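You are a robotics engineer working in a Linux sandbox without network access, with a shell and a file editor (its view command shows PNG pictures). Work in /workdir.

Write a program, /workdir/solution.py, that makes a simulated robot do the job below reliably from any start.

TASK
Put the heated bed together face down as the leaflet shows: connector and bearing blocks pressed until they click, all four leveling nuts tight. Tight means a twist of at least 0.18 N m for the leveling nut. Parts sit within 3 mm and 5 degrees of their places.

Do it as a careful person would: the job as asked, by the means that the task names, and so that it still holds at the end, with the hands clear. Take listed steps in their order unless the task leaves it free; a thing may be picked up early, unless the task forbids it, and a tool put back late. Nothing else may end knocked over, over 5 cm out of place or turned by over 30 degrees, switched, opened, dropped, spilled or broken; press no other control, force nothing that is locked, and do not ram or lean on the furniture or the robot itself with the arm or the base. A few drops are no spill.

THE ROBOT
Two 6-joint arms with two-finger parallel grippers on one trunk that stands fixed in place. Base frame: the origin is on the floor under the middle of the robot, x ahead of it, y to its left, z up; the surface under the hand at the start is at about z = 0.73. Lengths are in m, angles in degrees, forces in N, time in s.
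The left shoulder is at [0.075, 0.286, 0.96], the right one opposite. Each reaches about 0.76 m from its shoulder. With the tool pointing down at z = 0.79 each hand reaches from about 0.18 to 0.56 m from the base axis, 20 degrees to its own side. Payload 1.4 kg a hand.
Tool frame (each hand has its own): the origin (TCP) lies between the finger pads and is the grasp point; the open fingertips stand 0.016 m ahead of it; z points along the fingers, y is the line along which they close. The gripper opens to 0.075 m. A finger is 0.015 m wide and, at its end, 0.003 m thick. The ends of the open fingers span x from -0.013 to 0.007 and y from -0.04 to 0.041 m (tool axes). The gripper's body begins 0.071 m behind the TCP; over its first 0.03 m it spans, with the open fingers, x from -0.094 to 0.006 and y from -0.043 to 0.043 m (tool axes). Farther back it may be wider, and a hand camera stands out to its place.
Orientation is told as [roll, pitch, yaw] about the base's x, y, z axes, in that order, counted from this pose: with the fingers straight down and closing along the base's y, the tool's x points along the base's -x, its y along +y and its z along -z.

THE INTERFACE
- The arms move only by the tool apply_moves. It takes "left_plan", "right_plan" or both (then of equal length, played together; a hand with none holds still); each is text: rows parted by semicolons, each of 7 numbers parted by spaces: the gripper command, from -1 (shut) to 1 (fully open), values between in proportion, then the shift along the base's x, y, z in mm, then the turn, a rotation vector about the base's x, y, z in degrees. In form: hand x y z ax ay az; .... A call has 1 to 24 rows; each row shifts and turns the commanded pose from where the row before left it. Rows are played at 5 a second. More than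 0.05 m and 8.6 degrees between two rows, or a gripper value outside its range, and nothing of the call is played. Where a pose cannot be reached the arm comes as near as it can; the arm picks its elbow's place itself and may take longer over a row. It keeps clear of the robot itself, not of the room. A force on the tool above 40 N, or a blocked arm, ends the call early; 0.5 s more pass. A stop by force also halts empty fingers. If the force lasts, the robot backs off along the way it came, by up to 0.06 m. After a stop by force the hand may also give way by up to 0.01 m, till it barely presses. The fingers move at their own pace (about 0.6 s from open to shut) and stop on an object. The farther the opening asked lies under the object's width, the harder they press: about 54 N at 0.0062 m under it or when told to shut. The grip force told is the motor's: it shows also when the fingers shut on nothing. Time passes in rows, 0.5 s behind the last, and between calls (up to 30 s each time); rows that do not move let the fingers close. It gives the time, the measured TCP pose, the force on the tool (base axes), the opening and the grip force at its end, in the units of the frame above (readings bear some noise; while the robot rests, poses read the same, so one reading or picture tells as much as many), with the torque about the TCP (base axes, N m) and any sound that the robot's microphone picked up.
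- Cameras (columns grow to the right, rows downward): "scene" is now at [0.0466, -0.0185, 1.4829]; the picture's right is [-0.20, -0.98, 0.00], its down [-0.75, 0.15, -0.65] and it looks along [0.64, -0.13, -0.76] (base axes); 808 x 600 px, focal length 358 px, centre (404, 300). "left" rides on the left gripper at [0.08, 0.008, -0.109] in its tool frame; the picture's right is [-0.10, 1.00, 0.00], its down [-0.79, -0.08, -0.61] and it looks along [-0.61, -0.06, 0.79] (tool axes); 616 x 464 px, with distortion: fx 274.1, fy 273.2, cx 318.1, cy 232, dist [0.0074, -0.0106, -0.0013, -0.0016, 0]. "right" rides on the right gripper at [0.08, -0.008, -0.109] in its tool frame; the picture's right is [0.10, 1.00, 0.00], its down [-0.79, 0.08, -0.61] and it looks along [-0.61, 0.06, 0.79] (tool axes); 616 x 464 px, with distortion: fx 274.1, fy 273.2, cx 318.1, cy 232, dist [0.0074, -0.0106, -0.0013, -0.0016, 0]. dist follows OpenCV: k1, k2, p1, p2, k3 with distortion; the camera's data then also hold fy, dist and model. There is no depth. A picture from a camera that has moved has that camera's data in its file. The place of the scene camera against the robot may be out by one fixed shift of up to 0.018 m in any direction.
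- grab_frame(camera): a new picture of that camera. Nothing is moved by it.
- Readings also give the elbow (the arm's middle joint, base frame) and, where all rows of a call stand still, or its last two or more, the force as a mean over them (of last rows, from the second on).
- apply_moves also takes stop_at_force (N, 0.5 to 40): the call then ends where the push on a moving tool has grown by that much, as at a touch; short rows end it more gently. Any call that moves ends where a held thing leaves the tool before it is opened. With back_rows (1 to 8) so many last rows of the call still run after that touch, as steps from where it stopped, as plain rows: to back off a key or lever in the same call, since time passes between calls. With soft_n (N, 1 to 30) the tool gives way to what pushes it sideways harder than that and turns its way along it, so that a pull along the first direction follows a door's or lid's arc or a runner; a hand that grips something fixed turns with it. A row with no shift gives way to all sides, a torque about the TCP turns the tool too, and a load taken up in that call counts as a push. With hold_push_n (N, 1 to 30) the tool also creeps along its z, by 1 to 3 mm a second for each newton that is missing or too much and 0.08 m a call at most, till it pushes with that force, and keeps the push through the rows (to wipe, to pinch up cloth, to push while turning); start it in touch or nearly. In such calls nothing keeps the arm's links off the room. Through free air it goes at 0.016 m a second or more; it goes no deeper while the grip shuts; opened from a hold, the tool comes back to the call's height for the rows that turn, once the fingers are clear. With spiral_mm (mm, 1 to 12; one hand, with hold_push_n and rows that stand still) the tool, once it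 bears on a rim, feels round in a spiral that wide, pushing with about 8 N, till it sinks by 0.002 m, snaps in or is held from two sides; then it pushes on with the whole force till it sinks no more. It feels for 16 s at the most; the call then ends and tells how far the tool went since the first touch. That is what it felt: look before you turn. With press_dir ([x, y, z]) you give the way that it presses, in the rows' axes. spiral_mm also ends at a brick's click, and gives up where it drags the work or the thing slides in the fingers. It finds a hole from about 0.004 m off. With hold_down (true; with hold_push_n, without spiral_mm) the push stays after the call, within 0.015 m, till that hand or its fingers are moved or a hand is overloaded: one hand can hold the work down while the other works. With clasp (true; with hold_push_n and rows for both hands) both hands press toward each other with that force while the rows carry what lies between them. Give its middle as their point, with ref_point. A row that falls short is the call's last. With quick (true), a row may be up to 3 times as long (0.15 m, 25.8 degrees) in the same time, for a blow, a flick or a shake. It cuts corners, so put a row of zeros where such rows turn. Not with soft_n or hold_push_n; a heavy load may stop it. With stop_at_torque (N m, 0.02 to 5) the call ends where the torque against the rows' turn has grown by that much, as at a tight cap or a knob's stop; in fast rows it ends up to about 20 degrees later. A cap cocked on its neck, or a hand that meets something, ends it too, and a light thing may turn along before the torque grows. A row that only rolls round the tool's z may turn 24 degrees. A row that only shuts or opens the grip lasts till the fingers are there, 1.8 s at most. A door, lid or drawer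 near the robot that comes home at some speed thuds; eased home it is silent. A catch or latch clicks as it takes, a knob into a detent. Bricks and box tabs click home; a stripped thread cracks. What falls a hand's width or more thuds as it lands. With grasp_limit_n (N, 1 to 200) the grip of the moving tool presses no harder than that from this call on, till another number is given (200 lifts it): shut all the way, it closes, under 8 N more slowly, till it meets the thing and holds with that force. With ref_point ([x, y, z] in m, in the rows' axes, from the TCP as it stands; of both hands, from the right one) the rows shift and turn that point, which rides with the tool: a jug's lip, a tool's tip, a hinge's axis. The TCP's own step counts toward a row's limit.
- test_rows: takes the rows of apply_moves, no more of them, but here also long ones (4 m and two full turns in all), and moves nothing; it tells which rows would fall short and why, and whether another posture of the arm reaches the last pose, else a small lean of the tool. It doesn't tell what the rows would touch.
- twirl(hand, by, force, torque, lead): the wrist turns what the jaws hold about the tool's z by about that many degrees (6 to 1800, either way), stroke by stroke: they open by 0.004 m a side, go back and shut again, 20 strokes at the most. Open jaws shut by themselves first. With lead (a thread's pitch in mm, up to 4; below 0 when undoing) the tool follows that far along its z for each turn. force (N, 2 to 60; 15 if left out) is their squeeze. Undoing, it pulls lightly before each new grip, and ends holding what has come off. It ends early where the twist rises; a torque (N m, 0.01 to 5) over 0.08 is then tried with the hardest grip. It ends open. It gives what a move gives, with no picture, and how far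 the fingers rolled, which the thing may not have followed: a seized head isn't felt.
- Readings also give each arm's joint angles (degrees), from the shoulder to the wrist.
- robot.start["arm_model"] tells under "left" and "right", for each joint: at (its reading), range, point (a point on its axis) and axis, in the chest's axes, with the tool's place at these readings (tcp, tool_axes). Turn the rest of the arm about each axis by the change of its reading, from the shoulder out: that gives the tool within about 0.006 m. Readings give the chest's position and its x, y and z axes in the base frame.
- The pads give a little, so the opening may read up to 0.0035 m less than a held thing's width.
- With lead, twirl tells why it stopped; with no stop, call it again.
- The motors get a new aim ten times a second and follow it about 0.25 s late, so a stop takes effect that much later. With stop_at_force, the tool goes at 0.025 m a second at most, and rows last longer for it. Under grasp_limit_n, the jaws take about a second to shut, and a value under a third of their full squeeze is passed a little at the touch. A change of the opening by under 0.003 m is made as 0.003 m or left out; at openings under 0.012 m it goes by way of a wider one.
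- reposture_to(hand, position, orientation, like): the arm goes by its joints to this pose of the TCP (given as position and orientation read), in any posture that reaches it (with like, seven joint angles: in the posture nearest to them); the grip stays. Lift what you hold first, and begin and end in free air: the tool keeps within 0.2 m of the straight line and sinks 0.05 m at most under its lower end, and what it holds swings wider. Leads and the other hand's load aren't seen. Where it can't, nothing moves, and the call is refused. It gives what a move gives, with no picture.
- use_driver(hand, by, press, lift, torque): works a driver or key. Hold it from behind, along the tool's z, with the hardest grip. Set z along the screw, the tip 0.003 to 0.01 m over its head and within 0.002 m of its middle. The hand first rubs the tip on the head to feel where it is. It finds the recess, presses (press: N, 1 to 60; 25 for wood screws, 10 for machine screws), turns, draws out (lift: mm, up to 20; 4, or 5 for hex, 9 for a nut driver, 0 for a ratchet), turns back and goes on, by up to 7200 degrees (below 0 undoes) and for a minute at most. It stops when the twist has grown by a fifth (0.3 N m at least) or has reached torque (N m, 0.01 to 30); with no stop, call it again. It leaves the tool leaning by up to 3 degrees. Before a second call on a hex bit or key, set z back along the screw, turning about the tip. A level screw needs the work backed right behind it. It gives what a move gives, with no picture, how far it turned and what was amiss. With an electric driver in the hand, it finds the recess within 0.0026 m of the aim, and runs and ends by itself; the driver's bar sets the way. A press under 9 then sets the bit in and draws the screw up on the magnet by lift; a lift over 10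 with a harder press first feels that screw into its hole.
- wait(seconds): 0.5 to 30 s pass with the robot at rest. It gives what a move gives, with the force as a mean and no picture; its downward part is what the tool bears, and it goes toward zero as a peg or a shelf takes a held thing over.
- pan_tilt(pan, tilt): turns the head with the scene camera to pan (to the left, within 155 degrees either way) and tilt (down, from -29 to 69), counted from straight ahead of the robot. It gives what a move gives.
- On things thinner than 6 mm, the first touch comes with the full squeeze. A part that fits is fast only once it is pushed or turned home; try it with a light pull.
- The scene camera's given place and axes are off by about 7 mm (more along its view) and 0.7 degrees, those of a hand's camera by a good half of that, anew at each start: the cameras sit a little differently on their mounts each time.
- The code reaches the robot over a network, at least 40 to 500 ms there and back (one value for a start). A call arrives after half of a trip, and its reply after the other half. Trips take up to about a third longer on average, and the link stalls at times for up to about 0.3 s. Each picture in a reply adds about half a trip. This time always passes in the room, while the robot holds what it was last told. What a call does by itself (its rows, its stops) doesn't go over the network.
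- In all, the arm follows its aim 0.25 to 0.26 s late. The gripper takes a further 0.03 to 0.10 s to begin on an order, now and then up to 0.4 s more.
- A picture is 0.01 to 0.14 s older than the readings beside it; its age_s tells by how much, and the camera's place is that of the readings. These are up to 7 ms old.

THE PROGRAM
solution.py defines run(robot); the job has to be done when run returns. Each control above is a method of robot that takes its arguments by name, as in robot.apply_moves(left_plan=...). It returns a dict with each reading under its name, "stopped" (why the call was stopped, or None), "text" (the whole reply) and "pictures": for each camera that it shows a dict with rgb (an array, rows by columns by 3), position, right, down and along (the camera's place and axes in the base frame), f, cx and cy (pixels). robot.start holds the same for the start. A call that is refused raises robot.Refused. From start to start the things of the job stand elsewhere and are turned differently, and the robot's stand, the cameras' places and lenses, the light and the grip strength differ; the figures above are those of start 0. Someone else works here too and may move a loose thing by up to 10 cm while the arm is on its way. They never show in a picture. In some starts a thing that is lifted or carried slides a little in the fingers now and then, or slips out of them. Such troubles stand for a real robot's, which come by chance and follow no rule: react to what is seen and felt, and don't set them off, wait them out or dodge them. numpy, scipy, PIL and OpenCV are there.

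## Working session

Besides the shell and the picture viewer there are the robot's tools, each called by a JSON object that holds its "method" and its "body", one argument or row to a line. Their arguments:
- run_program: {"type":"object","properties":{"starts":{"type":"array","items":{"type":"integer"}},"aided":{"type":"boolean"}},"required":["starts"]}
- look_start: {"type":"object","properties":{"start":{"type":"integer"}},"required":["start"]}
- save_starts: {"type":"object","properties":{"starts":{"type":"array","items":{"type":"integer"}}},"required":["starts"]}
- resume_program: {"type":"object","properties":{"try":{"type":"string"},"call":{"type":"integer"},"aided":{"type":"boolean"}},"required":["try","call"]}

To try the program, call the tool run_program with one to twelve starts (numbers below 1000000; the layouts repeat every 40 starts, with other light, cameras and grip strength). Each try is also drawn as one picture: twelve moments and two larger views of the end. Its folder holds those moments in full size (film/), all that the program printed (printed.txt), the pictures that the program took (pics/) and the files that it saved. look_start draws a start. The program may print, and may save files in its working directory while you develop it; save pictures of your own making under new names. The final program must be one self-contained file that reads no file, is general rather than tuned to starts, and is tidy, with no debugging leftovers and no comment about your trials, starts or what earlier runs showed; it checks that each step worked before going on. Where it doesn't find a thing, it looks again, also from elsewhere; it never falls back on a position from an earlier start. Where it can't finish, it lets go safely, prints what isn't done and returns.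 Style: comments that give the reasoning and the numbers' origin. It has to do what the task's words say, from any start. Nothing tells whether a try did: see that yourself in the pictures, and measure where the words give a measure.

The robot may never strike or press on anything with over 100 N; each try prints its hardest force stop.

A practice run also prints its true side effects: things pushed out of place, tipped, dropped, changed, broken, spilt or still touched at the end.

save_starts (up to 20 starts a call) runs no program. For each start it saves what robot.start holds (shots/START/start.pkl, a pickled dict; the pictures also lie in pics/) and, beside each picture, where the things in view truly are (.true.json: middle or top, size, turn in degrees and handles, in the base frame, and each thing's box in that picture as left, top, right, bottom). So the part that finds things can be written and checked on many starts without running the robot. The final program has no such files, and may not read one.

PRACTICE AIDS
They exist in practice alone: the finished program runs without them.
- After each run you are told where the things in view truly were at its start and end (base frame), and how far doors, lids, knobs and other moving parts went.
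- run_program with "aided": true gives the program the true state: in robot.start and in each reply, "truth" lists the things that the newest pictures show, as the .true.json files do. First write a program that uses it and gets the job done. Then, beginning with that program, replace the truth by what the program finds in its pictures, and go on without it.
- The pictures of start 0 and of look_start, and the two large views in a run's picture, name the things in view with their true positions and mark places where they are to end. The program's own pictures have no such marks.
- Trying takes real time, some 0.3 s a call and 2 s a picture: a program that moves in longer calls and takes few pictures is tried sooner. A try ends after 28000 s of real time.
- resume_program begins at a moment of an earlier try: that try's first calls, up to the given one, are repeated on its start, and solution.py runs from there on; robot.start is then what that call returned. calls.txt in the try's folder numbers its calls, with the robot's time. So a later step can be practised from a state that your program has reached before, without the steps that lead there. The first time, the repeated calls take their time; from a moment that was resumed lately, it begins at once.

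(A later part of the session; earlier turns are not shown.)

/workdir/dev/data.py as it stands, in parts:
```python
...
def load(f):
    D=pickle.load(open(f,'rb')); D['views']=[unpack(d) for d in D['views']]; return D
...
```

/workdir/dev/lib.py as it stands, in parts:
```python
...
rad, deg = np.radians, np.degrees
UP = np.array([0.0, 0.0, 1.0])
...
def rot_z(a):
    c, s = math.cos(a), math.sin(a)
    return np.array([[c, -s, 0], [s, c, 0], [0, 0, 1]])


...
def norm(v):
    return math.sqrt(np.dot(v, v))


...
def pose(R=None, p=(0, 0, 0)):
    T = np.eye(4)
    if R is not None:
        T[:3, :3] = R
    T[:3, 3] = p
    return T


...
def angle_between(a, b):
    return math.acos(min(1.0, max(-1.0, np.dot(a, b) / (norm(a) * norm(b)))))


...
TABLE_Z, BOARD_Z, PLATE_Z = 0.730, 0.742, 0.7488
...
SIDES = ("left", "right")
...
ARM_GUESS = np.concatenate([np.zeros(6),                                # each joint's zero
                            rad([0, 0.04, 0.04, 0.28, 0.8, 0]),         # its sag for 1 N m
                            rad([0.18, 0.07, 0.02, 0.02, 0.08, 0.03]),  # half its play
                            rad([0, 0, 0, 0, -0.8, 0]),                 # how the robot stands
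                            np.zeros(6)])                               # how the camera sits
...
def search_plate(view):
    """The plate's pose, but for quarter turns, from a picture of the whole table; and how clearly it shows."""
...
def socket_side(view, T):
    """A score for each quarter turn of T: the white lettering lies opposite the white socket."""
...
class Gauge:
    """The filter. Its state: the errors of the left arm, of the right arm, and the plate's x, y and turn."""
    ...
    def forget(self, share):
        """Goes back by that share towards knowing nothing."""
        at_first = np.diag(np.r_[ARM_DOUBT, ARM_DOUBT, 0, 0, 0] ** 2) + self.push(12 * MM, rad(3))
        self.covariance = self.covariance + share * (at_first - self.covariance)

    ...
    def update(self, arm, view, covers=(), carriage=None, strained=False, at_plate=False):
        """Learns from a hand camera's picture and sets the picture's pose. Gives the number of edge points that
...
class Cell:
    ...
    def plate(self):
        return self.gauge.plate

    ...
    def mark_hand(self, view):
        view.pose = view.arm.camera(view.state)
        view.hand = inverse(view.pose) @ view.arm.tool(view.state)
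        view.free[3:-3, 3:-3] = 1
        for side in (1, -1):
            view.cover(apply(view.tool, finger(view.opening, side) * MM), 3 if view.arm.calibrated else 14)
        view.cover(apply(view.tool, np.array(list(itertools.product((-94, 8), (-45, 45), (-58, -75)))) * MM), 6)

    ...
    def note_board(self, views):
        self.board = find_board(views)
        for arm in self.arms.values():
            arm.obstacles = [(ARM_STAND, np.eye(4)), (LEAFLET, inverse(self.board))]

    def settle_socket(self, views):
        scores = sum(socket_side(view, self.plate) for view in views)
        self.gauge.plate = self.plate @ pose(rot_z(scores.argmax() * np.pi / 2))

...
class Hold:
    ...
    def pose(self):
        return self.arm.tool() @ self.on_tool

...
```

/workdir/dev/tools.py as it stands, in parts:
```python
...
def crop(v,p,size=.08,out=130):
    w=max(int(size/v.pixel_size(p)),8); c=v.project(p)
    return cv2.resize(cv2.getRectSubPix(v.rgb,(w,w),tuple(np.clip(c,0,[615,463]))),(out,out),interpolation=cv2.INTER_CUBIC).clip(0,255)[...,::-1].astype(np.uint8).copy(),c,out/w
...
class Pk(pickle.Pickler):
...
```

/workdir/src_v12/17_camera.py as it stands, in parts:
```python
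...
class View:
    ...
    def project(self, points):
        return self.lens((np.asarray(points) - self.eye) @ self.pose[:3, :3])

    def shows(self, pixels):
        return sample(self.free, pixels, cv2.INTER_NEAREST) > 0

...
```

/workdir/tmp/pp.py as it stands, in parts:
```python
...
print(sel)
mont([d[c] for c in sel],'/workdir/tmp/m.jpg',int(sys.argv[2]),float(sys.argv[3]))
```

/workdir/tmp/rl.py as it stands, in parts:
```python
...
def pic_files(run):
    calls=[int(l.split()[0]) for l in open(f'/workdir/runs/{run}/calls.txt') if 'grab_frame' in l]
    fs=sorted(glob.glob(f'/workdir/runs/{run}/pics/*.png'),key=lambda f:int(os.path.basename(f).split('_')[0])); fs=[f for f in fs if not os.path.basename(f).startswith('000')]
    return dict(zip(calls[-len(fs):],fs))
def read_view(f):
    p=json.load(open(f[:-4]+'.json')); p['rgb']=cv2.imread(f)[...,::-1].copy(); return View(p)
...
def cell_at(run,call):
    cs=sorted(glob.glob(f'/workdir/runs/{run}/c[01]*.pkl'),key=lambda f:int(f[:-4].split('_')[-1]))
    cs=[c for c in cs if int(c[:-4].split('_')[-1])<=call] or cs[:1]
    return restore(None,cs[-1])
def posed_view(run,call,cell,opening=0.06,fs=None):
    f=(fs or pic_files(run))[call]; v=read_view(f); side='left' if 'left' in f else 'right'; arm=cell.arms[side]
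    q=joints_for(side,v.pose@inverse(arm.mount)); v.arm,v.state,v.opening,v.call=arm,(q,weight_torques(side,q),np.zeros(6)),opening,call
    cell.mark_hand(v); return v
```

View /workdir/runs/045_start154/film.png

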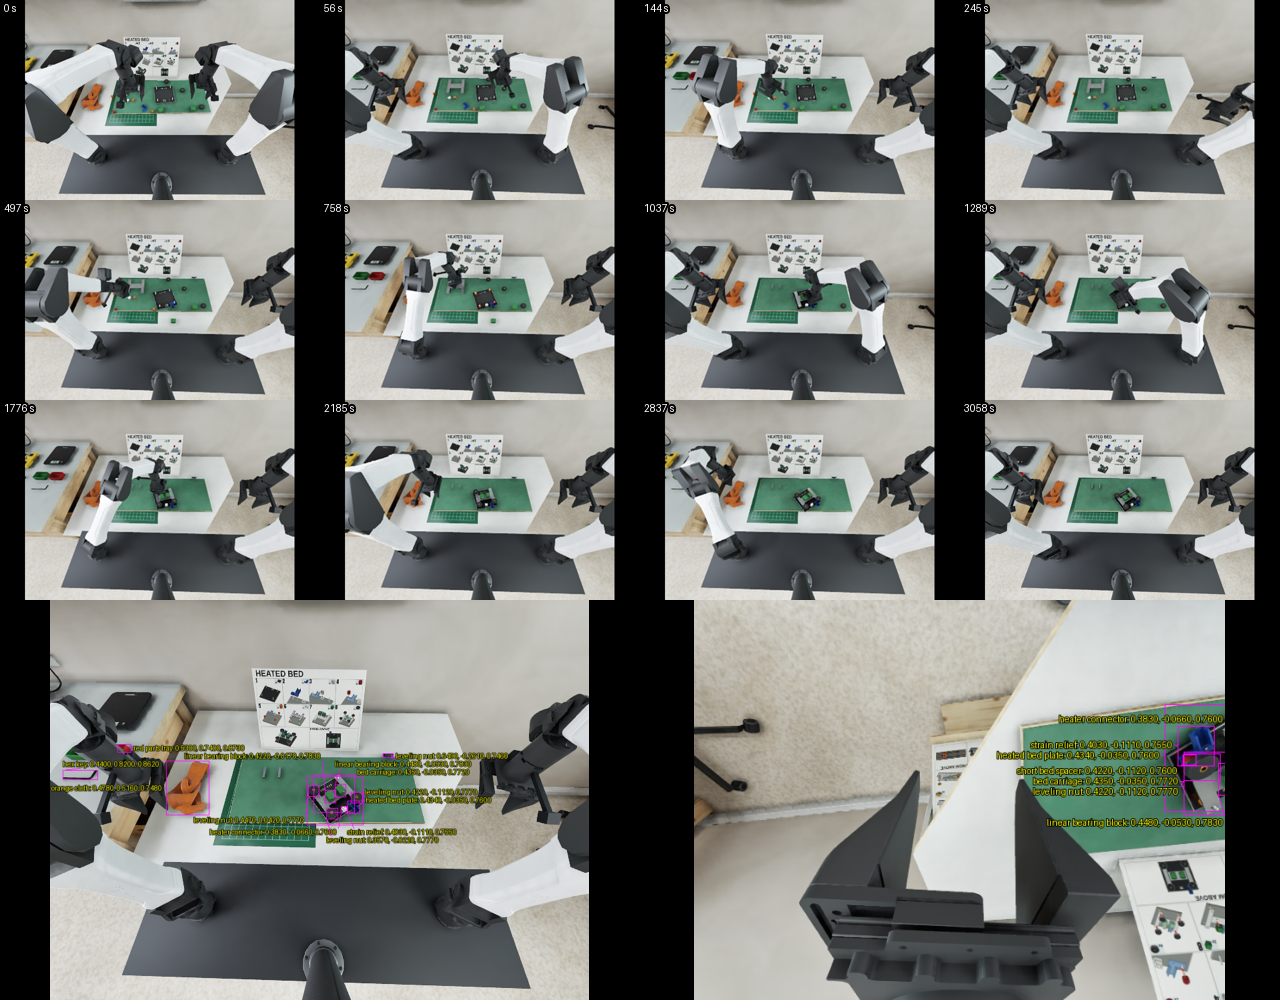

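```bash
cd /workdir; cat src/17_camera.py | sed -n 55,115p; cat > tmp/rebuild.py <<'E'
exec(open('/workdir/tmp/rl.py').read())
def rebuild(run):
    """a calibrated cell from the pictures of a try without checkpoints"""
    import types
    n=int(run.split('start')[1]); fs=pic_files(run); cell=cell_at('043_start94',0)
    calls=sorted(fs)
    st=pickle.load(open('/workdir/shots/0/start.pkl','rb'))
    for a in cell.arms.values(): a.errors=ARM_GUESS.copy(); a.calibrated=False
    cell.loose=[];cell.mounted=[];cell.fixtures=[]
    v=read_view(fs[calls[0]]); T,_=search_plate(v); T=T@pose(rot_z(socket_side(v,T).argmax()*np.pi/2))
    G=cell.gauge=Gauge(cell.arms,T); views=[]; good={s:0 for s in SIDES}
    for c in calls[1:]:
        side='left' if 'left' in fs[c] else 'right'
        if good['right']>=9: break
        v=posed_view(run,c,cell,0.075,fs); views.append(v)
        for sh in (0,.03,.2):
            G.forget(sh); r=G.update(v.arm,v)
            if r is not None: break
        good[side]+=bool(r)
    for a in cell.arms.values(): a.calibrated=True
    G.forget(1); out=[]
    for v in views: cell.mark_hand(v); out.append(G.update(v.arm,v))
    for v in views: cell.mark_hand(v)
    cell.settle_socket(views); cell.note_board(views)
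    print('calibrated to call',c,[int(o or 0) for o in out],cell.plate[:3,3]*1e3,cell.board[:3,3]*1e3)
    return cell,fs,c
E
cat > tmp/n.py <<'E'
exec(open('/workdir/tmp/rebuild.py').read())
run='045_start154'; cell,fs,c0=rebuild(run)
save_=open('/workdir/tmp/c154.pkl','wb'); Pk(save_).dump((0,None,cell)); save_.close()
nut=np.array([.649,-.261,.746])+ (cell.plate[:3,3]-(.494,-.024,PLATE_Z))
print(nut)
tiles=[]
for c in sorted(fs):
    if (c0<=c<170 or c>1300) and 'scene' not in fs[c]:
        v=posed_view(run,c,cell,0.06,fs); px=v.project(nut)
        if v.shows(px[None])[0]:
            im,_,_=crop(v,nut,.09,160); cv2.putText(im,f'{c} {norm(v.eye-nut)*1e3:.0f} {deg(angle_between(v.eye-nut,UP)):.0f}',(2,12),0,.4,(0,0,255)); tiles.append(im)
print(len(tiles)); tiles=tiles[:48]; tiles+=[np.zeros_like(tiles[0])]*(-len(tiles)%8)
cv2.imwrite('/workdir/tmp/m.jpg',np.vstack([np.hstack(tiles[i:i+8]) for i in range(0,len(tiles),8)]))
E
OMP_NUM_THREADS=1 timeout 400 python3 -u tmp/n.py
```

```text
        x, y = np.clip(local[..., 0] / depth, -1.7, 1.7), np.clip(local[..., 1] / depth, -1.7, 1.7)
        k1, k2, p1, p2, k3 = self.distortion
        rr = x * x + y * y
        k = 1 + rr * (k1 + rr * (k2 + rr * k3))
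        return np.stack([x * k + 2 * p1 * x * y + p2 * (rr + 2 * x * x),
                         y * k + 2 * p2 * x * y + p1 * (rr + 2 * y * y)], -1) * self.focal + self.centre

    def project(self, points):
        return self.lens((np.asarray(points) - self.eye) @ self.pose[:3, :3])

    def shows(self, pixels):
        return sample(self.free, pixels, cv2.INTER_NEAREST) > 0

    def pixel_size(self, point):
        return norm(point - self.eye) / self.focal[0]

    def cover(self, points, margin):
        """Marks the outline of a convex solid, with a margin in pixels, as hiding what is behind it."""
        hull = cv2.convexHull(self.project(points).round().astype(np.int32))
        cv2.fillConvexPoly(self.free, hull, 0)
        cv2.polylines(self.free, [hull], True, 0, 2 * margin + 1)

    def greenness(self):
        """About 0.2 on the board, 0 or less on all that is not green. A colour cast trades red against blue,
        so it is their sum that counts."""
        r, g, b = cv2.split(np.log(blurred(self.rgb, 0.8) + 10))
        return np.minimum((2 * g - r - b) / 3, np.minimum(g - r, g - b + 0.1))

    @property
    @functools.lru_cache(3)
    def colours(self):
        """log(red / green), log(blue / green) and log(brightness), each less the board's own, which takes
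        out the colour cast and the exposure. Grey comes to lie at 0.45, 0.22."""
        r, g, b = cv2.split(np.log(blurred(self.rgb, 0.7) + 5))
        channels, board = (r - g, b - g, np.maximum(np.maximum(r, g), b)), self.greenness() > 0.12
        if board.sum() < 500:
            return channels[0] + 0.45, channels[1] + 0.22, channels[2] - math.log(120)
        # The cutting mat is darker and less red than the board, hence a little above the median.
        return [c - np.float32(np.percentile(c[board][::7], share)) for c, share in zip(channels, (60, 55, 60))]

    def brass(self):
        red, blue, _ = self.colours
        return ramp(blue + 0.15 * red, 0.1, -0.2) * ramp(red, 0.3, 0.5)

    def tint(self, kind, shade=0.0):
        """For each pixel, 0 to 1: how far it has this kind's colour. shade: what white counts that is in the shade."""
        red, blue, light = self.colours
        if kind is RELIEF:
            return ramp(blue - 0.3 * red, 0.3, 0.6)
        if kind is SHORT_SPACER:
            return ramp(red, 0.85, 1.3) * ramp(blue + 0.15 * red, -0.2, 0.1)
        if kind is TALL_SPACER:
            return ramp(red, 0.45, 0.75) * ramp(blue + 0.15 * red, -0.08, -0.35)
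        if kind is BLOCK:
            return ramp(blue - 0.15 * red, -0.1, -0.22) * ramp(red, 0.35, 0.15)
        grey = ramp(red, 0.15, 0.32) * ramp(red, 1.0, 0.75) * ramp(blue, 0.6, 0.42)
        if kind is NUT:
            return grey * ramp(light, 0.25, -0.25)
        if kind is CARRIAGE:
            return grey * ramp(light, -0.6, -0.3)
        return grey * ramp(blue, -0.05, 0.08) * np.maximum(ramp(light, 0.0, 0.4), shade * ramp(light, -1.2, -0.8))
calibrated to call 46 [175, 120, 181, 170, 148, 171, 190, 184, 113, 171, 177, 180, 150, 167, 152, 183, 182, 179] [495.8 -31.4 748.8] [492.5  -7.5 742. ]
[ 0.7 -0.3  0.7]
59
```

```bash
cd /workdir; ls; ls -la solution.py tmp/final_v12.py; cmp solution.py tmp/final_v12.py && echo same; ls runs 2>/dev/null | tail -5
```

```text
build.py
dev
lg.sh
pics
res.sh
runs
shots
solution.py
src
src_v1
src_v10
src_v11
src_v12
src_v2
src_v3
src_v4
src_v5
src_v6
src_v7
src_v8
src_v9
start0
tmp
-rw-r--r-- 1 agent agent 155592 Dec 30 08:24 solution.py
-rw-r--r-- 1 agent agent 155592 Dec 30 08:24 tmp/final_v12.py
same
045_start155
045_start156
045_start157
045_start158
045_start159
```

View /workdir/tmp/m.jpg

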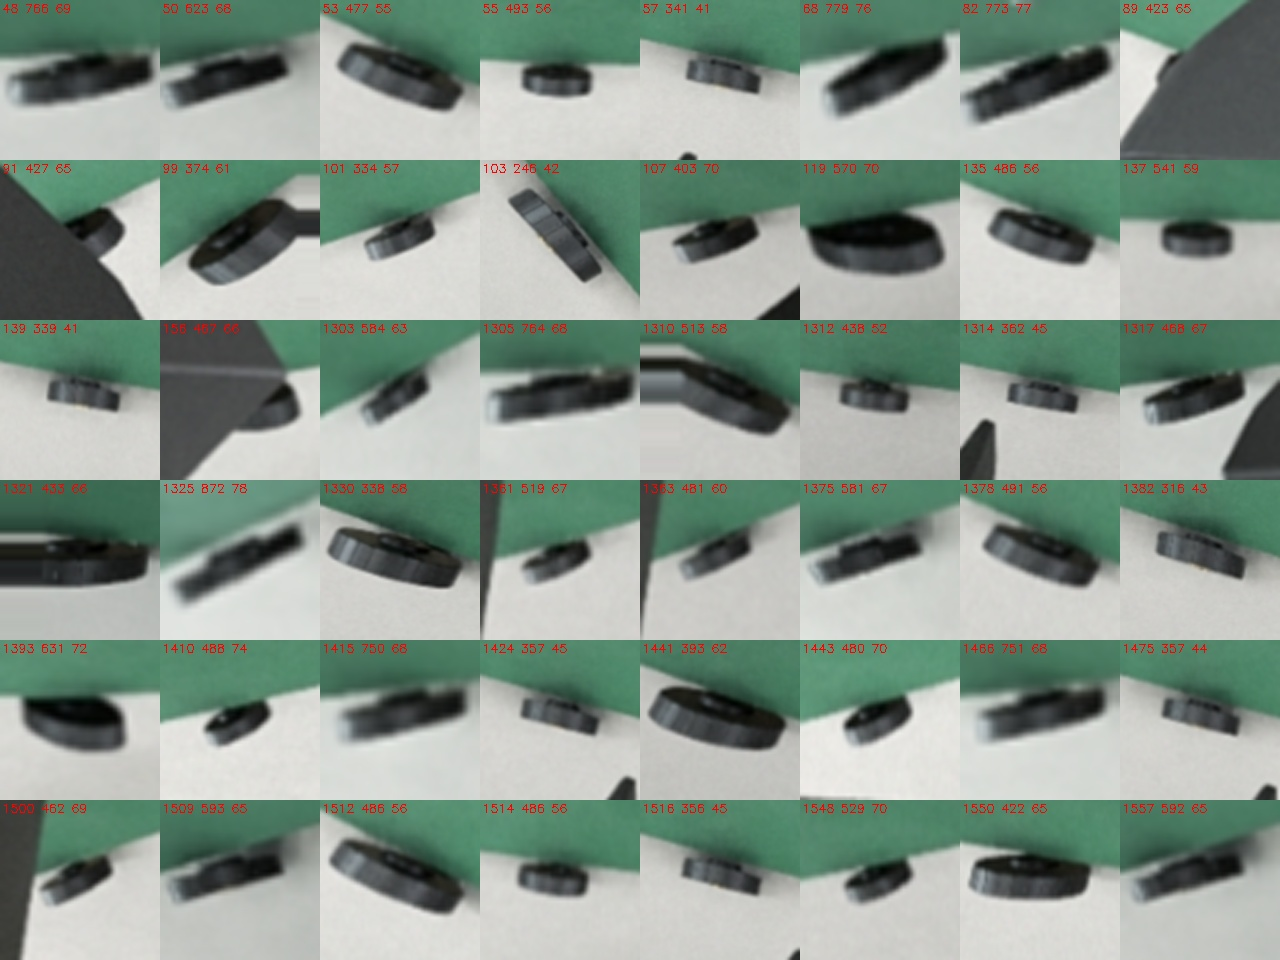

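```bash
cd /workdir; ls runs/045_start154 | head; cat tmp/n.py | head -50; cat src/40_finding.py
```

```text
calls.txt
film
film.png
pics
printed.txt
solution.py
exec(open('/workdir/tmp/rebuild.py').read())
run='045_start154'; cell,fs,c0=rebuild(run)
save_=open('/workdir/tmp/c154.pkl','wb'); Pk(save_).dump((0,None,cell)); save_.close()
nut=np.array([.649,-.261,.746])+ (cell.plate[:3,3]-(.494,-.024,PLATE_Z))
print(nut)
tiles=[]
for c in sorted(fs):
    if (c0<=c<170 or c>1300) and 'scene' not in fs[c]:
        v=posed_view(run,c,cell,0.06,fs); px=v.project(nut)
        if v.shows(px[None])[0]:
            im,_,_=crop(v,nut,.09,160); cv2.putText(im,f'{c} {norm(v.eye-nut)*1e3:.0f} {deg(angle_between(v.eye-nut,UP)):.0f}',(2,12),0,.4,(0,0,255)); tiles.append(im)
print(len(tiles)); tiles=tiles[:48]; tiles+=[np.zeros_like(tiles[0])]*(-len(tiles)%8)
cv2.imwrite('/workdir/tmp/m.jpg',np.vstack([np.hstack(tiles[i:i+8]) for i in range(0,len(tiles),8)]))


# ---------------------------------------------------------------------------
# Finding the parts: first as spots in a view from above that is put together
# from several pictures, then exactly, by fitting their edges.
# ---------------------------------------------------------------------------

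CELL = 2.5 * MM
MAP_X, MAP_Y = np.meshgrid(np.arange(0.17, 0.84, CELL), np.arange(-0.6, 0.6, CELL), indexing="ij")


def from_above(views, heights, images):
    """Lays images(view), a list of them, onto the table's map and averages over the views, the sharper ones
    counting more. Gives the maps, and where any view saw the table."""
    points = np.stack([MAP_X, MAP_Y, heights + 0 * MAP_X], -1).astype(np.float32)
    total, weights = 0, 0
    for view in views:
        pixels, ray = view.project(points).astype(np.float32), view.eye - points
        distance = np.linalg.norm(ray, axis=-1)
        weight = view.shows(pixels) * (ray[..., 2] / distance) ** 3 / distance
        total = total + np.array([sample(image.astype(np.float32), pixels) for image in images(view)]) * weight
        weights = weights + weight
    return (total / np.maximum(weights, 1e-9)).astype(np.float32), weights > 0.2


def outline_match(image, shape, turns, band):
    """The pose on the map where the image is highest in a band within the shape's outline and lowest in one
    around it, and that contrast."""
    n = int((shape.radius + band) / CELL) + 2
    best, cells = (-np.inf, None), np.stack(np.mgrid[-n:n + 1, -n:n + 1], -1).reshape(-1, 2) * CELL
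    for turn in turns:
        points = np.c_[cells, np.full(len(cells), shape.corners[:, 2].min() + 2 * MM)] @ rot_z(turn)
        inside = (shape.distance(points) < 0).reshape(2 * n + 1, -1).astype(np.uint8)
        square = np.ones((2 * round(band / CELL) + 1,) * 2, np.uint8)
        inner, outer = inside - cv2.erode(inside, square), cv2.dilate(inside, square) - inside
        scores = cv2.filter2D(image, -1, (inner / inner.sum() - outer / outer.sum()).astype(np.float32))
        i = np.unravel_index(scores.argmax(), scores.shape)
        best = max(best, (scores[i], pose(rot_z(turn), (MAP_X[i], MAP_Y[i], BOARD_Z))), key=lambda b: b[0])
    return best[::-1]


def find_board(views):
    (green,), _ = from_above(views, BOARD_Z, lambda view: [ramp(view.greenness(), 0.05, 0.15)])
    T, _ = outline_match(green, BOARD, rad(np.arange(0, 180, 4)), 25 * MM)
    T, contrast = outline_match(green, BOARD, heading(T) + rad(np.arange(-4, 4.1, 0.4)), 8 * MM)
    if contrast < 0.3:
        raise Trouble("the work board is not to be seen")
    return T if T[0, 1] > 0 else T @ pose(rot_z(np.pi))


def ground(board, points):
    """The height of the board or the table under these points."""
    local = apply(inverse(board), points)
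    return np.where((np.abs(local[..., :2]) < BOARD_HALF).all(-1), BOARD_Z, TABLE_Z)


def spots(views, board, kinds):
    """For each kind, the places that have its colour and size, as (strength, point), the clearest first."""
    def images(view):
        return [view.tint(kind) for kind in kinds] + [view.brass(), view.colours[2]]

    def disc(image, inner, outer):
        distance = np.hypot(*np.mgrid[-16:17, -16:17]) * CELL
        kernel = ((distance >= inner) & (distance < outer)).astype(np.float32)
        return cv2.filter2D(image, -1, kernel / kernel.sum())

    heights = ground(board, np.stack([MAP_X, MAP_Y, 0 * MAP_X], -1)) + 10 * MM
    (*maps, brass, light), seen = from_above(views, heights, images)
    # Just behind the board stands the leaflet, with pictures of all the parts.
    local = apply(inverse(board), np.stack([MAP_X, MAP_Y, 0 * MAP_X], -1))
    seen &= local[..., 1] < 0.185
    found = {}
    for kind, image in zip(kinds, maps):
        if kind is CARRIAGE:
            T, contrast = outline_match(image * seen, kind.shape, rad(np.arange(0, 180, 5)), 10 * MM)
            found[kind] = [(contrast, T[:3, 3] + 12 * MM * UP)]
            continue
        around = disc(image, 1.3 * kind.spot, 2 * kind.spot)
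        strength = disc(image, 0, kind.spot) - 1.5 * around
        if kind is NUT:  # shadows are dark, too, but have no brass in the middle
            strength = (strength + around) * ramp(disc(brass, 0, 7 * MM) - disc(brass, 9 * MM, 16 * MM), -0.03, 0.1)
        if kind is CONNECTOR:  # on the white table only its shading gives it away
            even = cv2.medianBlur(np.clip(light * 100 + 128, 0, 255).astype(np.uint8), 21) / 100 - 1.28
            uneven = np.minimum(np.abs(light - even), 0.3).astype(np.float32)
            shading = disc(uneven, 0, 1.3 * kind.spot) - disc(uneven, 2 * kind.spot, 3 * kind.spot)
            strength = np.maximum(strength, 4 * shading * ramp(disc(image, 0, 1.5 * kind.spot), 0.5, 0.8))
        strength = strength * seen
        peaks = np.argwhere((strength >= cv2.dilate(strength, np.ones((11, 11)))) & (strength > 0.08))
        found[kind] = sorted(((strength[i, j], np.array([MAP_X[i, j], MAP_Y[i, j], heights[i, j]])) for i, j in peaks),
                             key=lambda spot: -spot[0])
    return found


class Sight:
    """One picture, prepared for fitting one kind of part. blockers: (shape, pose) of what may hide it."""

    def __init__(self, view, kind, blockers=()):
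        self.view, self.shape, self.blockers = view, kind.shape, blockers
        self.tint = view.tint(kind, 0.8).astype(np.float32)
        self.near_tint = 0.3 + 0.7 * cv2.dilate(self.tint, np.ones((5, 5)))
        smooth = blurred(view.rgb, 0.6)
        self.slopes = [cv2.Sobel(smooth, -1, dx, 1 - dx, scale=1 / 8) for dx in (1, 0)]

    def edges(self, T):
        """The edge points in sight, with their pixels and normals; and which lie on the outline, where the
        normal points outwards."""
        view, eye = self.view, apply(inverse(T), self.view.eye)
        points, tangents = self.shape.edges(eye)
        world = apply(T, points)
        pixels = view.project(world)
        keep = view.shows(pixels)
        if view.hand is not None:  # what stands out before the fingers is not hidden by them
            on_tool = apply(inverse(view.tool), world)
            keep |= (on_tool[:, 0] > 8 * MM) & (np.linalg.norm(on_tool, axis=1) < 50 * MM)
        keep &= ~self.shape.hides(points, eye, -0.15 * MM)
        for shape, place in self.blockers:
            keep &= ~shape.hides(apply(inverse(place), world), apply(inverse(place), view.eye), -0.3 * MM)
        # Points that crowd together in the picture would count the same evidence many times.
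        keep = np.flatnonzero(keep)
        keep = keep[np.unique(np.floor(pixels[keep] / 2) @ (1, 1024), return_index=True)[1]]
        keep.sort()
        points, tangents, pixels = points[keep], tangents[keep], pixels[keep]
        rays = unit(points - eye)
        sideways = unit(np.cross(rays, tangents))
        normals = unit(view.project(apply(T, points + 0.1 * MM * tangents)) - pixels) @ [[0, -1], [1, 0]]
        normals *= np.sign(((view.project(apply(T, points + 0.1 * MM * sideways)) - pixels) * normals).sum(1))[:, None]
        left, right = (self.shape.hides(points + s * MM * sideways + 0.2 * rays, eye, 0) for s in (1, -1))
        normals[left & ~right] *= -1
        return points, pixels, normals, left != right

    def crossing(self, pixels, normals):
        """How strongly the colour changes across these edges and not along them, 0 to 1."""
        gx, gy = (sample(slope, pixels) for slope in self.slopes)
        nx, ny = normals[..., :1], normals[..., 1:]
        across, along = np.linalg.norm(gx * nx + gy * ny, axis=-1), np.linalg.norm(gx * ny - gy * nx, axis=-1)
        return np.maximum(across - along, 0) / (across + 12) * sample(self.near_tint, pixels)

    def match(self, T, shifts):
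        """How well the part at T fits the picture for each of these shifts in pixels, about 0 to 1."""
        _, pixels, normals, outline = self.edges(T)
        if outline.sum() < 8:
            return np.zeros(len(shifts))
        if len(shifts) > 1:
            pixels, normals, outline = (a[::len(a) // 70 + 1] for a in (pixels, normals, outline))
        at = pixels + shifts[:, None]
        inside, outside = (sample(self.tint, (at + s * normals)[:, outline]) for s in (-2.5, 2.5))
        return self.crossing(at, normals).mean(1) + 0.3 * (inside - 0.7 * outside).mean(1)

    def score(self, T):
        return self.match(T, np.zeros((1, 2)))[0]

    def edge_points(self, T, reach):
        """For each edge point, the clearest change of colour within reach pixels; as a group for fit_pose."""
        points, pixels, normals, _ = self.edges(T)
        s = np.arange(-reach - 0.75, reach + 0.76, 0.25)
        at = pixels[:, None] + normals[:, None] * s[:, None]
        profiles = sample(self.view.rgb, at, cv2.INTER_CUBIC)
        slope = np.linalg.norm(profiles[:, 4:] - profiles[:, :-4], axis=2)
        a, b, c = slope[:, :-2], slope[:, 1:-1], slope[:, 2:]
        worth = ((b >= a) & (b > c) & (b > 7)) * np.sqrt(b) * np.exp(-(s[3:-3] / reach) ** 2)
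        worth = worth * sample(self.near_tint, at[:, 3:-3])
        pick = np.arange(len(points)), worth.argmax(1)
        offset = s[3:-3][pick[1]] + 0.125 * (a - c)[pick] / np.minimum((a - 2 * b + c)[pick], -1e-6)
        found = worth[pick] > 0
        targets = pixels + normals * offset[:, None]
        return self.view, inverse(self.view.pose), points[found], targets[found], normals[found]


def refine(sights, expected, doubt, start=None, reaches=(4, 3, 2, 1.5, 1.5)):
    """The pose that fits the edges best, given its expected value and covariance (about the part's middle);
    and how well it fits."""
    middle = pose(p=sights[0].shape.centre)
    step = np.zeros(6) if start is None else difference(start @ middle, expected @ middle)
    for reach in reaches:
        T = moved(expected @ middle, step) @ inverse(middle)
        groups = [sight.edge_points(T, reach) for sight in sights]
        groups = [(view, into, points - middle[:3, 3], *rest) for view, into, points, *rest in groups]
        step, _, _ = fit_pose(expected @ middle, doubt, step, groups, reach / 3, rounds=2)
    T = moved(expected @ middle, step) @ inverse(middle)
    return T, np.mean([sight.score(T) for sight in sights])


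def spread(shift, turn, axes=np.eye(3), lever=np.zeros(3)):
    """A pose's covariance from its doubts along and about these axes, in mm and degrees.
    lever: from the point about which the thing turns to its middle."""
    A = np.kron(np.eye(2), axes)
    A[:3, 3:] = np.cross(axes.T, lever).T
    return A @ np.diag(np.r_[np.multiply(shift, (MM,) * 3), rad(np.multiply(turn, (1,) * 3))] ** 2) @ A.T


def likely_poses(sights, turns, point, reach, count):
    """Tries the part in each of these turns within reach of the point. Gives the best few poses."""
    centre, tried = sights[0].shape.centre, []
    for R in turns:
        T, score = pose(R, point - R @ centre), 0
        normal, wanted = np.diag([1e-3, 1e-3, 0.02]), np.zeros(3)  # with one picture, the height stays
        for sight in sights:
            size = sight.view.pixel_size(point)
            steps = np.arange(-reach / size, reach / size + 1, 2)
            shifts = np.stack(np.meshgrid(steps, steps), -1).reshape(-1, 2)
            scores = sight.match(T, shifts)
            score += scores.max()
            J = (sight.view.project(point + MM * np.eye(3)) - sight.view.project(point)).T / MM * size
            normal, wanted = normal + J.T @ J, wanted + J.T @ shifts[scores.argmax()] * size
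        tried.append((score, shifted(T, np.linalg.solve(normal, wanted))))
    best = []
    for _, T in sorted(tried, key=lambda t: -t[0]):
        if len(best) < count and all(norm(difference(T, other)[3:]) > rad(16) for other in best):
            best.append(T)
    return best


def board_edge(board, point):
    """How far the point lies outside the board's nearest edge, and that edge's outward direction."""
    local = apply(inverse(board), point)[:2]
    beyond = np.abs(local) - BOARD_HALF
    axis = beyond.argmax()
    return beyond[axis], board[:3, axis] * np.sign(local[axis])


def laid_flat(kind, T):
    """T turned about the part's middle into the rest that it is within 7 degrees of; None if there is none."""
    for rest in kind.rests:
        up = T[:3, :3] @ rest[2]
        if not kind.period and abs(rest[2, 2]) < 0.5:  # a round part may lie on any line of its side
            up = unit(UP - T[:3, 2] * T[2, 2])
        if angle_between(up, UP) < rad(7):
            return turned(T, turn_onto(up, UP), apply(T, kind.shape.centre))
    return None


def headings(kind, rest, step):
    """The turns about the vertical that make a difference to a part that lies this way."""
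    span = kind.period if abs(rest[2, 2]) > 0.99 else np.pi if kind in (SHORT_SPACER, TALL_SPACER) else 2 * np.pi
    return np.arange(0, max(span - 1e-6, 1e-6), step)


def sunk(kind, T, board):
    """Whether the part would stick in the board or the table, by more than both are known to."""
    points = apply(T, kind.shape.points)
    inside = (np.abs(apply(inverse(board), points)[:, :2]) < BOARD_HALF - 6 * MM).all(1)
    return (points[:, 2] < np.where(inside, BOARD_Z, TABLE_Z) - 4 * MM).any()


def marks_shown(kind, sight, T):
    """Up to about 0.3 where the part's marks face the camera and show; below 0 where they should and do not.
    The steel mirrors the board or the table, but is always less green than the block around it."""
    view, total = sight.view, 0.0
    shown = cv2.dilate(view.brass(), np.ones((5, 5))) - 0.5 if kind is NUT else 1 - 3.5 * view.greenness()
    for centre, r, normal in MARKS[kind]:
        ring = kind.shape.circle(np.array(centre) * MM, r * MM, np.abs(normal).argmax())[:, :3]
        facing, pixels = unit(apply(inverse(T), view.eye) - ring) @ normal, view.project(apply(T, ring))
        total += np.mean(np.clip(facing, 0, 0.6) * view.shows(pixels) * sample(shown, pixels))
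    return total


def right_way_round(kind, sights, T):
    """Of the poses that look like T, the one that has its marks where they show; and whether that is beyond doubt."""
    fits = [refine(sights, T @ alike, spread(1.5, 3)) for alike in LOOK_ALIKES[kind]]
    worth = np.array([score + sum(marks_shown(kind, sight, T) for sight in sights) for T, score in fits])
    worth += [0.06 * (T[2, 2] > 0.65) for T, _ in fits]  # parts mostly stand upright
    P('alikes', worth * 100, np.array([f[1] for f in fits]) * 100)  #D
    return *fits[worth.argmax()], np.diff(np.sort(worth))[-1] > 0.1


def fit_part(kind, views, board, point, blockers, thorough):
    """The pose of a part that lies near the point, how well that fits the pictures, and whether it is clear which
    way round it is. Parts lie flat or lean on the board's edge; thorough also tries further from the point, and
    leaning any way."""
    sights, leans = [Sight(view, kind, blockers) for view in views], [np.eye(3)]
    beyond, outward = board_edge(board, point)
    if thorough:
        leans += [rot(rot_z(a)[0] * rad(27)) for a in rad(np.arange(0, 360, 72))]
    elif abs(beyond) < kind.shape.radius + 6 * MM and kind is not CARRIAGE:
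        leans += [rot(np.cross(UP, outward) * rad(lean)) for lean in (18, 36)]
    step, fits = min(rad(15), 4 * MM / kind.shape.radius) * (1.5 if thorough else 1), []
    for rests in (kind.rests[:1], kind.rests[1:]):  # the other rests are tried unless upright fits beyond doubt
        turns = [lean @ rot_z(turn) @ rest for rest in rests for turn in headings(kind, rest, step) for lean in leans]
        if turns and not any(score > 0.8 for _, score in fits):
            starts = likely_poses(sights, turns, point, (22 if thorough else 11) * MM, 5)
            for T, score in (refine(sights, start, spread(4, 12)) for start in starts):
                # From most sides a block or nut looks the same upside down, which is by far the rarer way to lie.
                fits.append((T, score * (0.6 if sunk(kind, T, board) else 0.85 if T[2, 2] < -0.7 else 1)))
    (T, score), clear = max(fits, key=lambda fit: fit[1]), True
    if kind in LOOK_ALIKES and not sunk(kind, T, board):
        T, score, clear = right_way_round(kind, sights, T)
    flat = laid_flat(kind, T)
    if flat is None:
        return T, score, clear
    # What all but lies flat does lie flat, and its height is then known better than the pictures tell it.
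    level, kept = refine(sights, flat, spread(2, (0.02, 0.02, 5)), reaches=(2, 1.5, 1.5))
    if kept < 0.85 * score:
        return T, score, clear
    sink = ground(board, apply(level, kind.shape.centre)) - lowest(kind, level)
    if kind is CARRIAGE and sink < -5 * MM:
        sink -= RAILS.corners[:, 2].min()
    return shifted(level, sink * UP * (abs(sink) < 5 * MM)), kept, clear
```

```bash
cd /workdir; ls shots | tr '\n' ' '; echo; ls shots/34 2>/dev/null; python3 - <<'E'
import json,glob
for s in sorted(glob.glob('shots/*'),key=lambda x:int(x.split('/')[1])):
    fs=glob.glob(s+'/**/*scene*.true.json',recursive=True)
    if not fs: continue
    t=json.load(open(fs[0]))
    if s.endswith('/34'): print(json.dumps(t)[:5000])
E
```

```text
0 1 10 11 12 13 14 15 16 17 18 19 2 20 21 22 23 24 25 26 27 28 29 3 30 31 32 33 34 35 36 37 38 39 4 5 6 7 8 9 
pics
start.pkl
{"time_s": 0.0, "things": [{"name": "heated bed plate", "centre": [0.494, -0.024, 0.76], "size": [0.15, 0.15, 0.037], "yaw": 95.0, "tilt": 0, "foot_top_z": [0.742, 0.779], "box": [384, 284, 451, 344]}, {"name": "strain relief", "centre": [0.376, 0.126, 0.748], "size": [0.041, 0.046, 0.013], "yaw": -45.0, "tilt": 0, "foot_top_z": [0.742, 0.755], "box": [340, 344, 361, 371]}, {"name": "tall bed spacer", "centre": [0.48, 0.378, 0.739], "size": [0.016, 0.016, 0.018], "yaw": 5.0, "tilt": 0, "foot_top_z": [0.73, 0.748], "box": [242, 313, 252, 323]}, {"name": "tall bed spacer", "centre": [0.347, 0.06, 0.751], "size": [0.016, 0.016, 0.018], "yaw": 133.0, "tilt": 0, "foot_top_z": [0.742, 0.76], "box": [372, 364, 380, 374]}, {"name": "short bed spacer", "centre": [0.345, 0.331, 0.748], "size": [0.016, 0.016, 0.013], "yaw": 104.0, "tilt": 0, "foot_top_z": [0.742, 0.755], "box": [246, 365, 255, 374]}, {"name": "tall bed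 spacer", "centre": [0.438, 0.208, 0.751], "size": [0.016, 0.016, 0.018], "yaw": -52.0, "tilt": 0, "foot_top_z": [0.742, 0.76], "box": [310, 327, 318, 336]}, {"name": "bed carriage", "centre": [0.546, 0.214, 0.756], "size": [0.132, 0.132, 0.01], "yaw": -89.0, "tilt": 0, "foot_top_z": [0.751, 0.761], "box": [287, 272, 343, 316]}, {"name": "heater connector", "centre": [0.439, 0.248, 0.748], "size": [0.018, 0.012, 0.02], "yaw": -129.0, "tilt": 90, "foot_top_z": [0.742, 0.754], "box": [291, 326, 303, 338]}, {"name": "linear bearing block", "centre": [0.355, 0.002, 0.754], "size": [0.026, 0.032, 0.025], "yaw": 28.0, "tilt": 0, "foot_top_z": [0.742, 0.767], "box": [394, 355, 412, 376]}, {"name": "linear bearing block", "centre": [0.366, -0.224, 0.754], "size": [0.026, 0.032, 0.025], "yaw": 1.0, "tilt": 0, "foot_top_z": [0.742, 0.767], "box": [498, 354, 517, 370]}, {"name": "leveling nut", "centre": [0.62, -0.046, 0.748], "size": [0.038, 0.038, 0.013], "yaw": -23.0, "tilt": 0, "foot_top_z": [0.742, 0.755], "box": [416, 264, 431, 278]}, {"name": "leveling nut", "centre": [0.384, -0.293, 0.748], "size": [0.038, 0.038, 0.013], "yaw": -8.0, "tilt": 0, "foot_top_z": [0.742, 0.755], "box": [528, 347, 547, 364]}, {"name": "leveling nut", "centre": [0.531, -0.169, 0.748], "size": [0.038, 0.038, 0.013], "yaw": -138.0, "tilt": 0, "foot_top_z": [0.742, 0.755], "box": [466, 292, 481, 307]}, {"name": "leveling nut", "centre": [0.649, -0.26, 0.746], "size": [0.038, 0.038, 0.013], "yaw": -99.0, "tilt": 46, "foot_top_z": [0.725, 0.767]}, {"name": "green work board", "centre": [0.489, -0.003, 0.74], "size": [0.7, 0.3, 0.021], "yaw": -89.0, "tilt": 0, "foot_top_z": [0.73, 0.751], "box": [245, 268, 568, 378]}]}
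```

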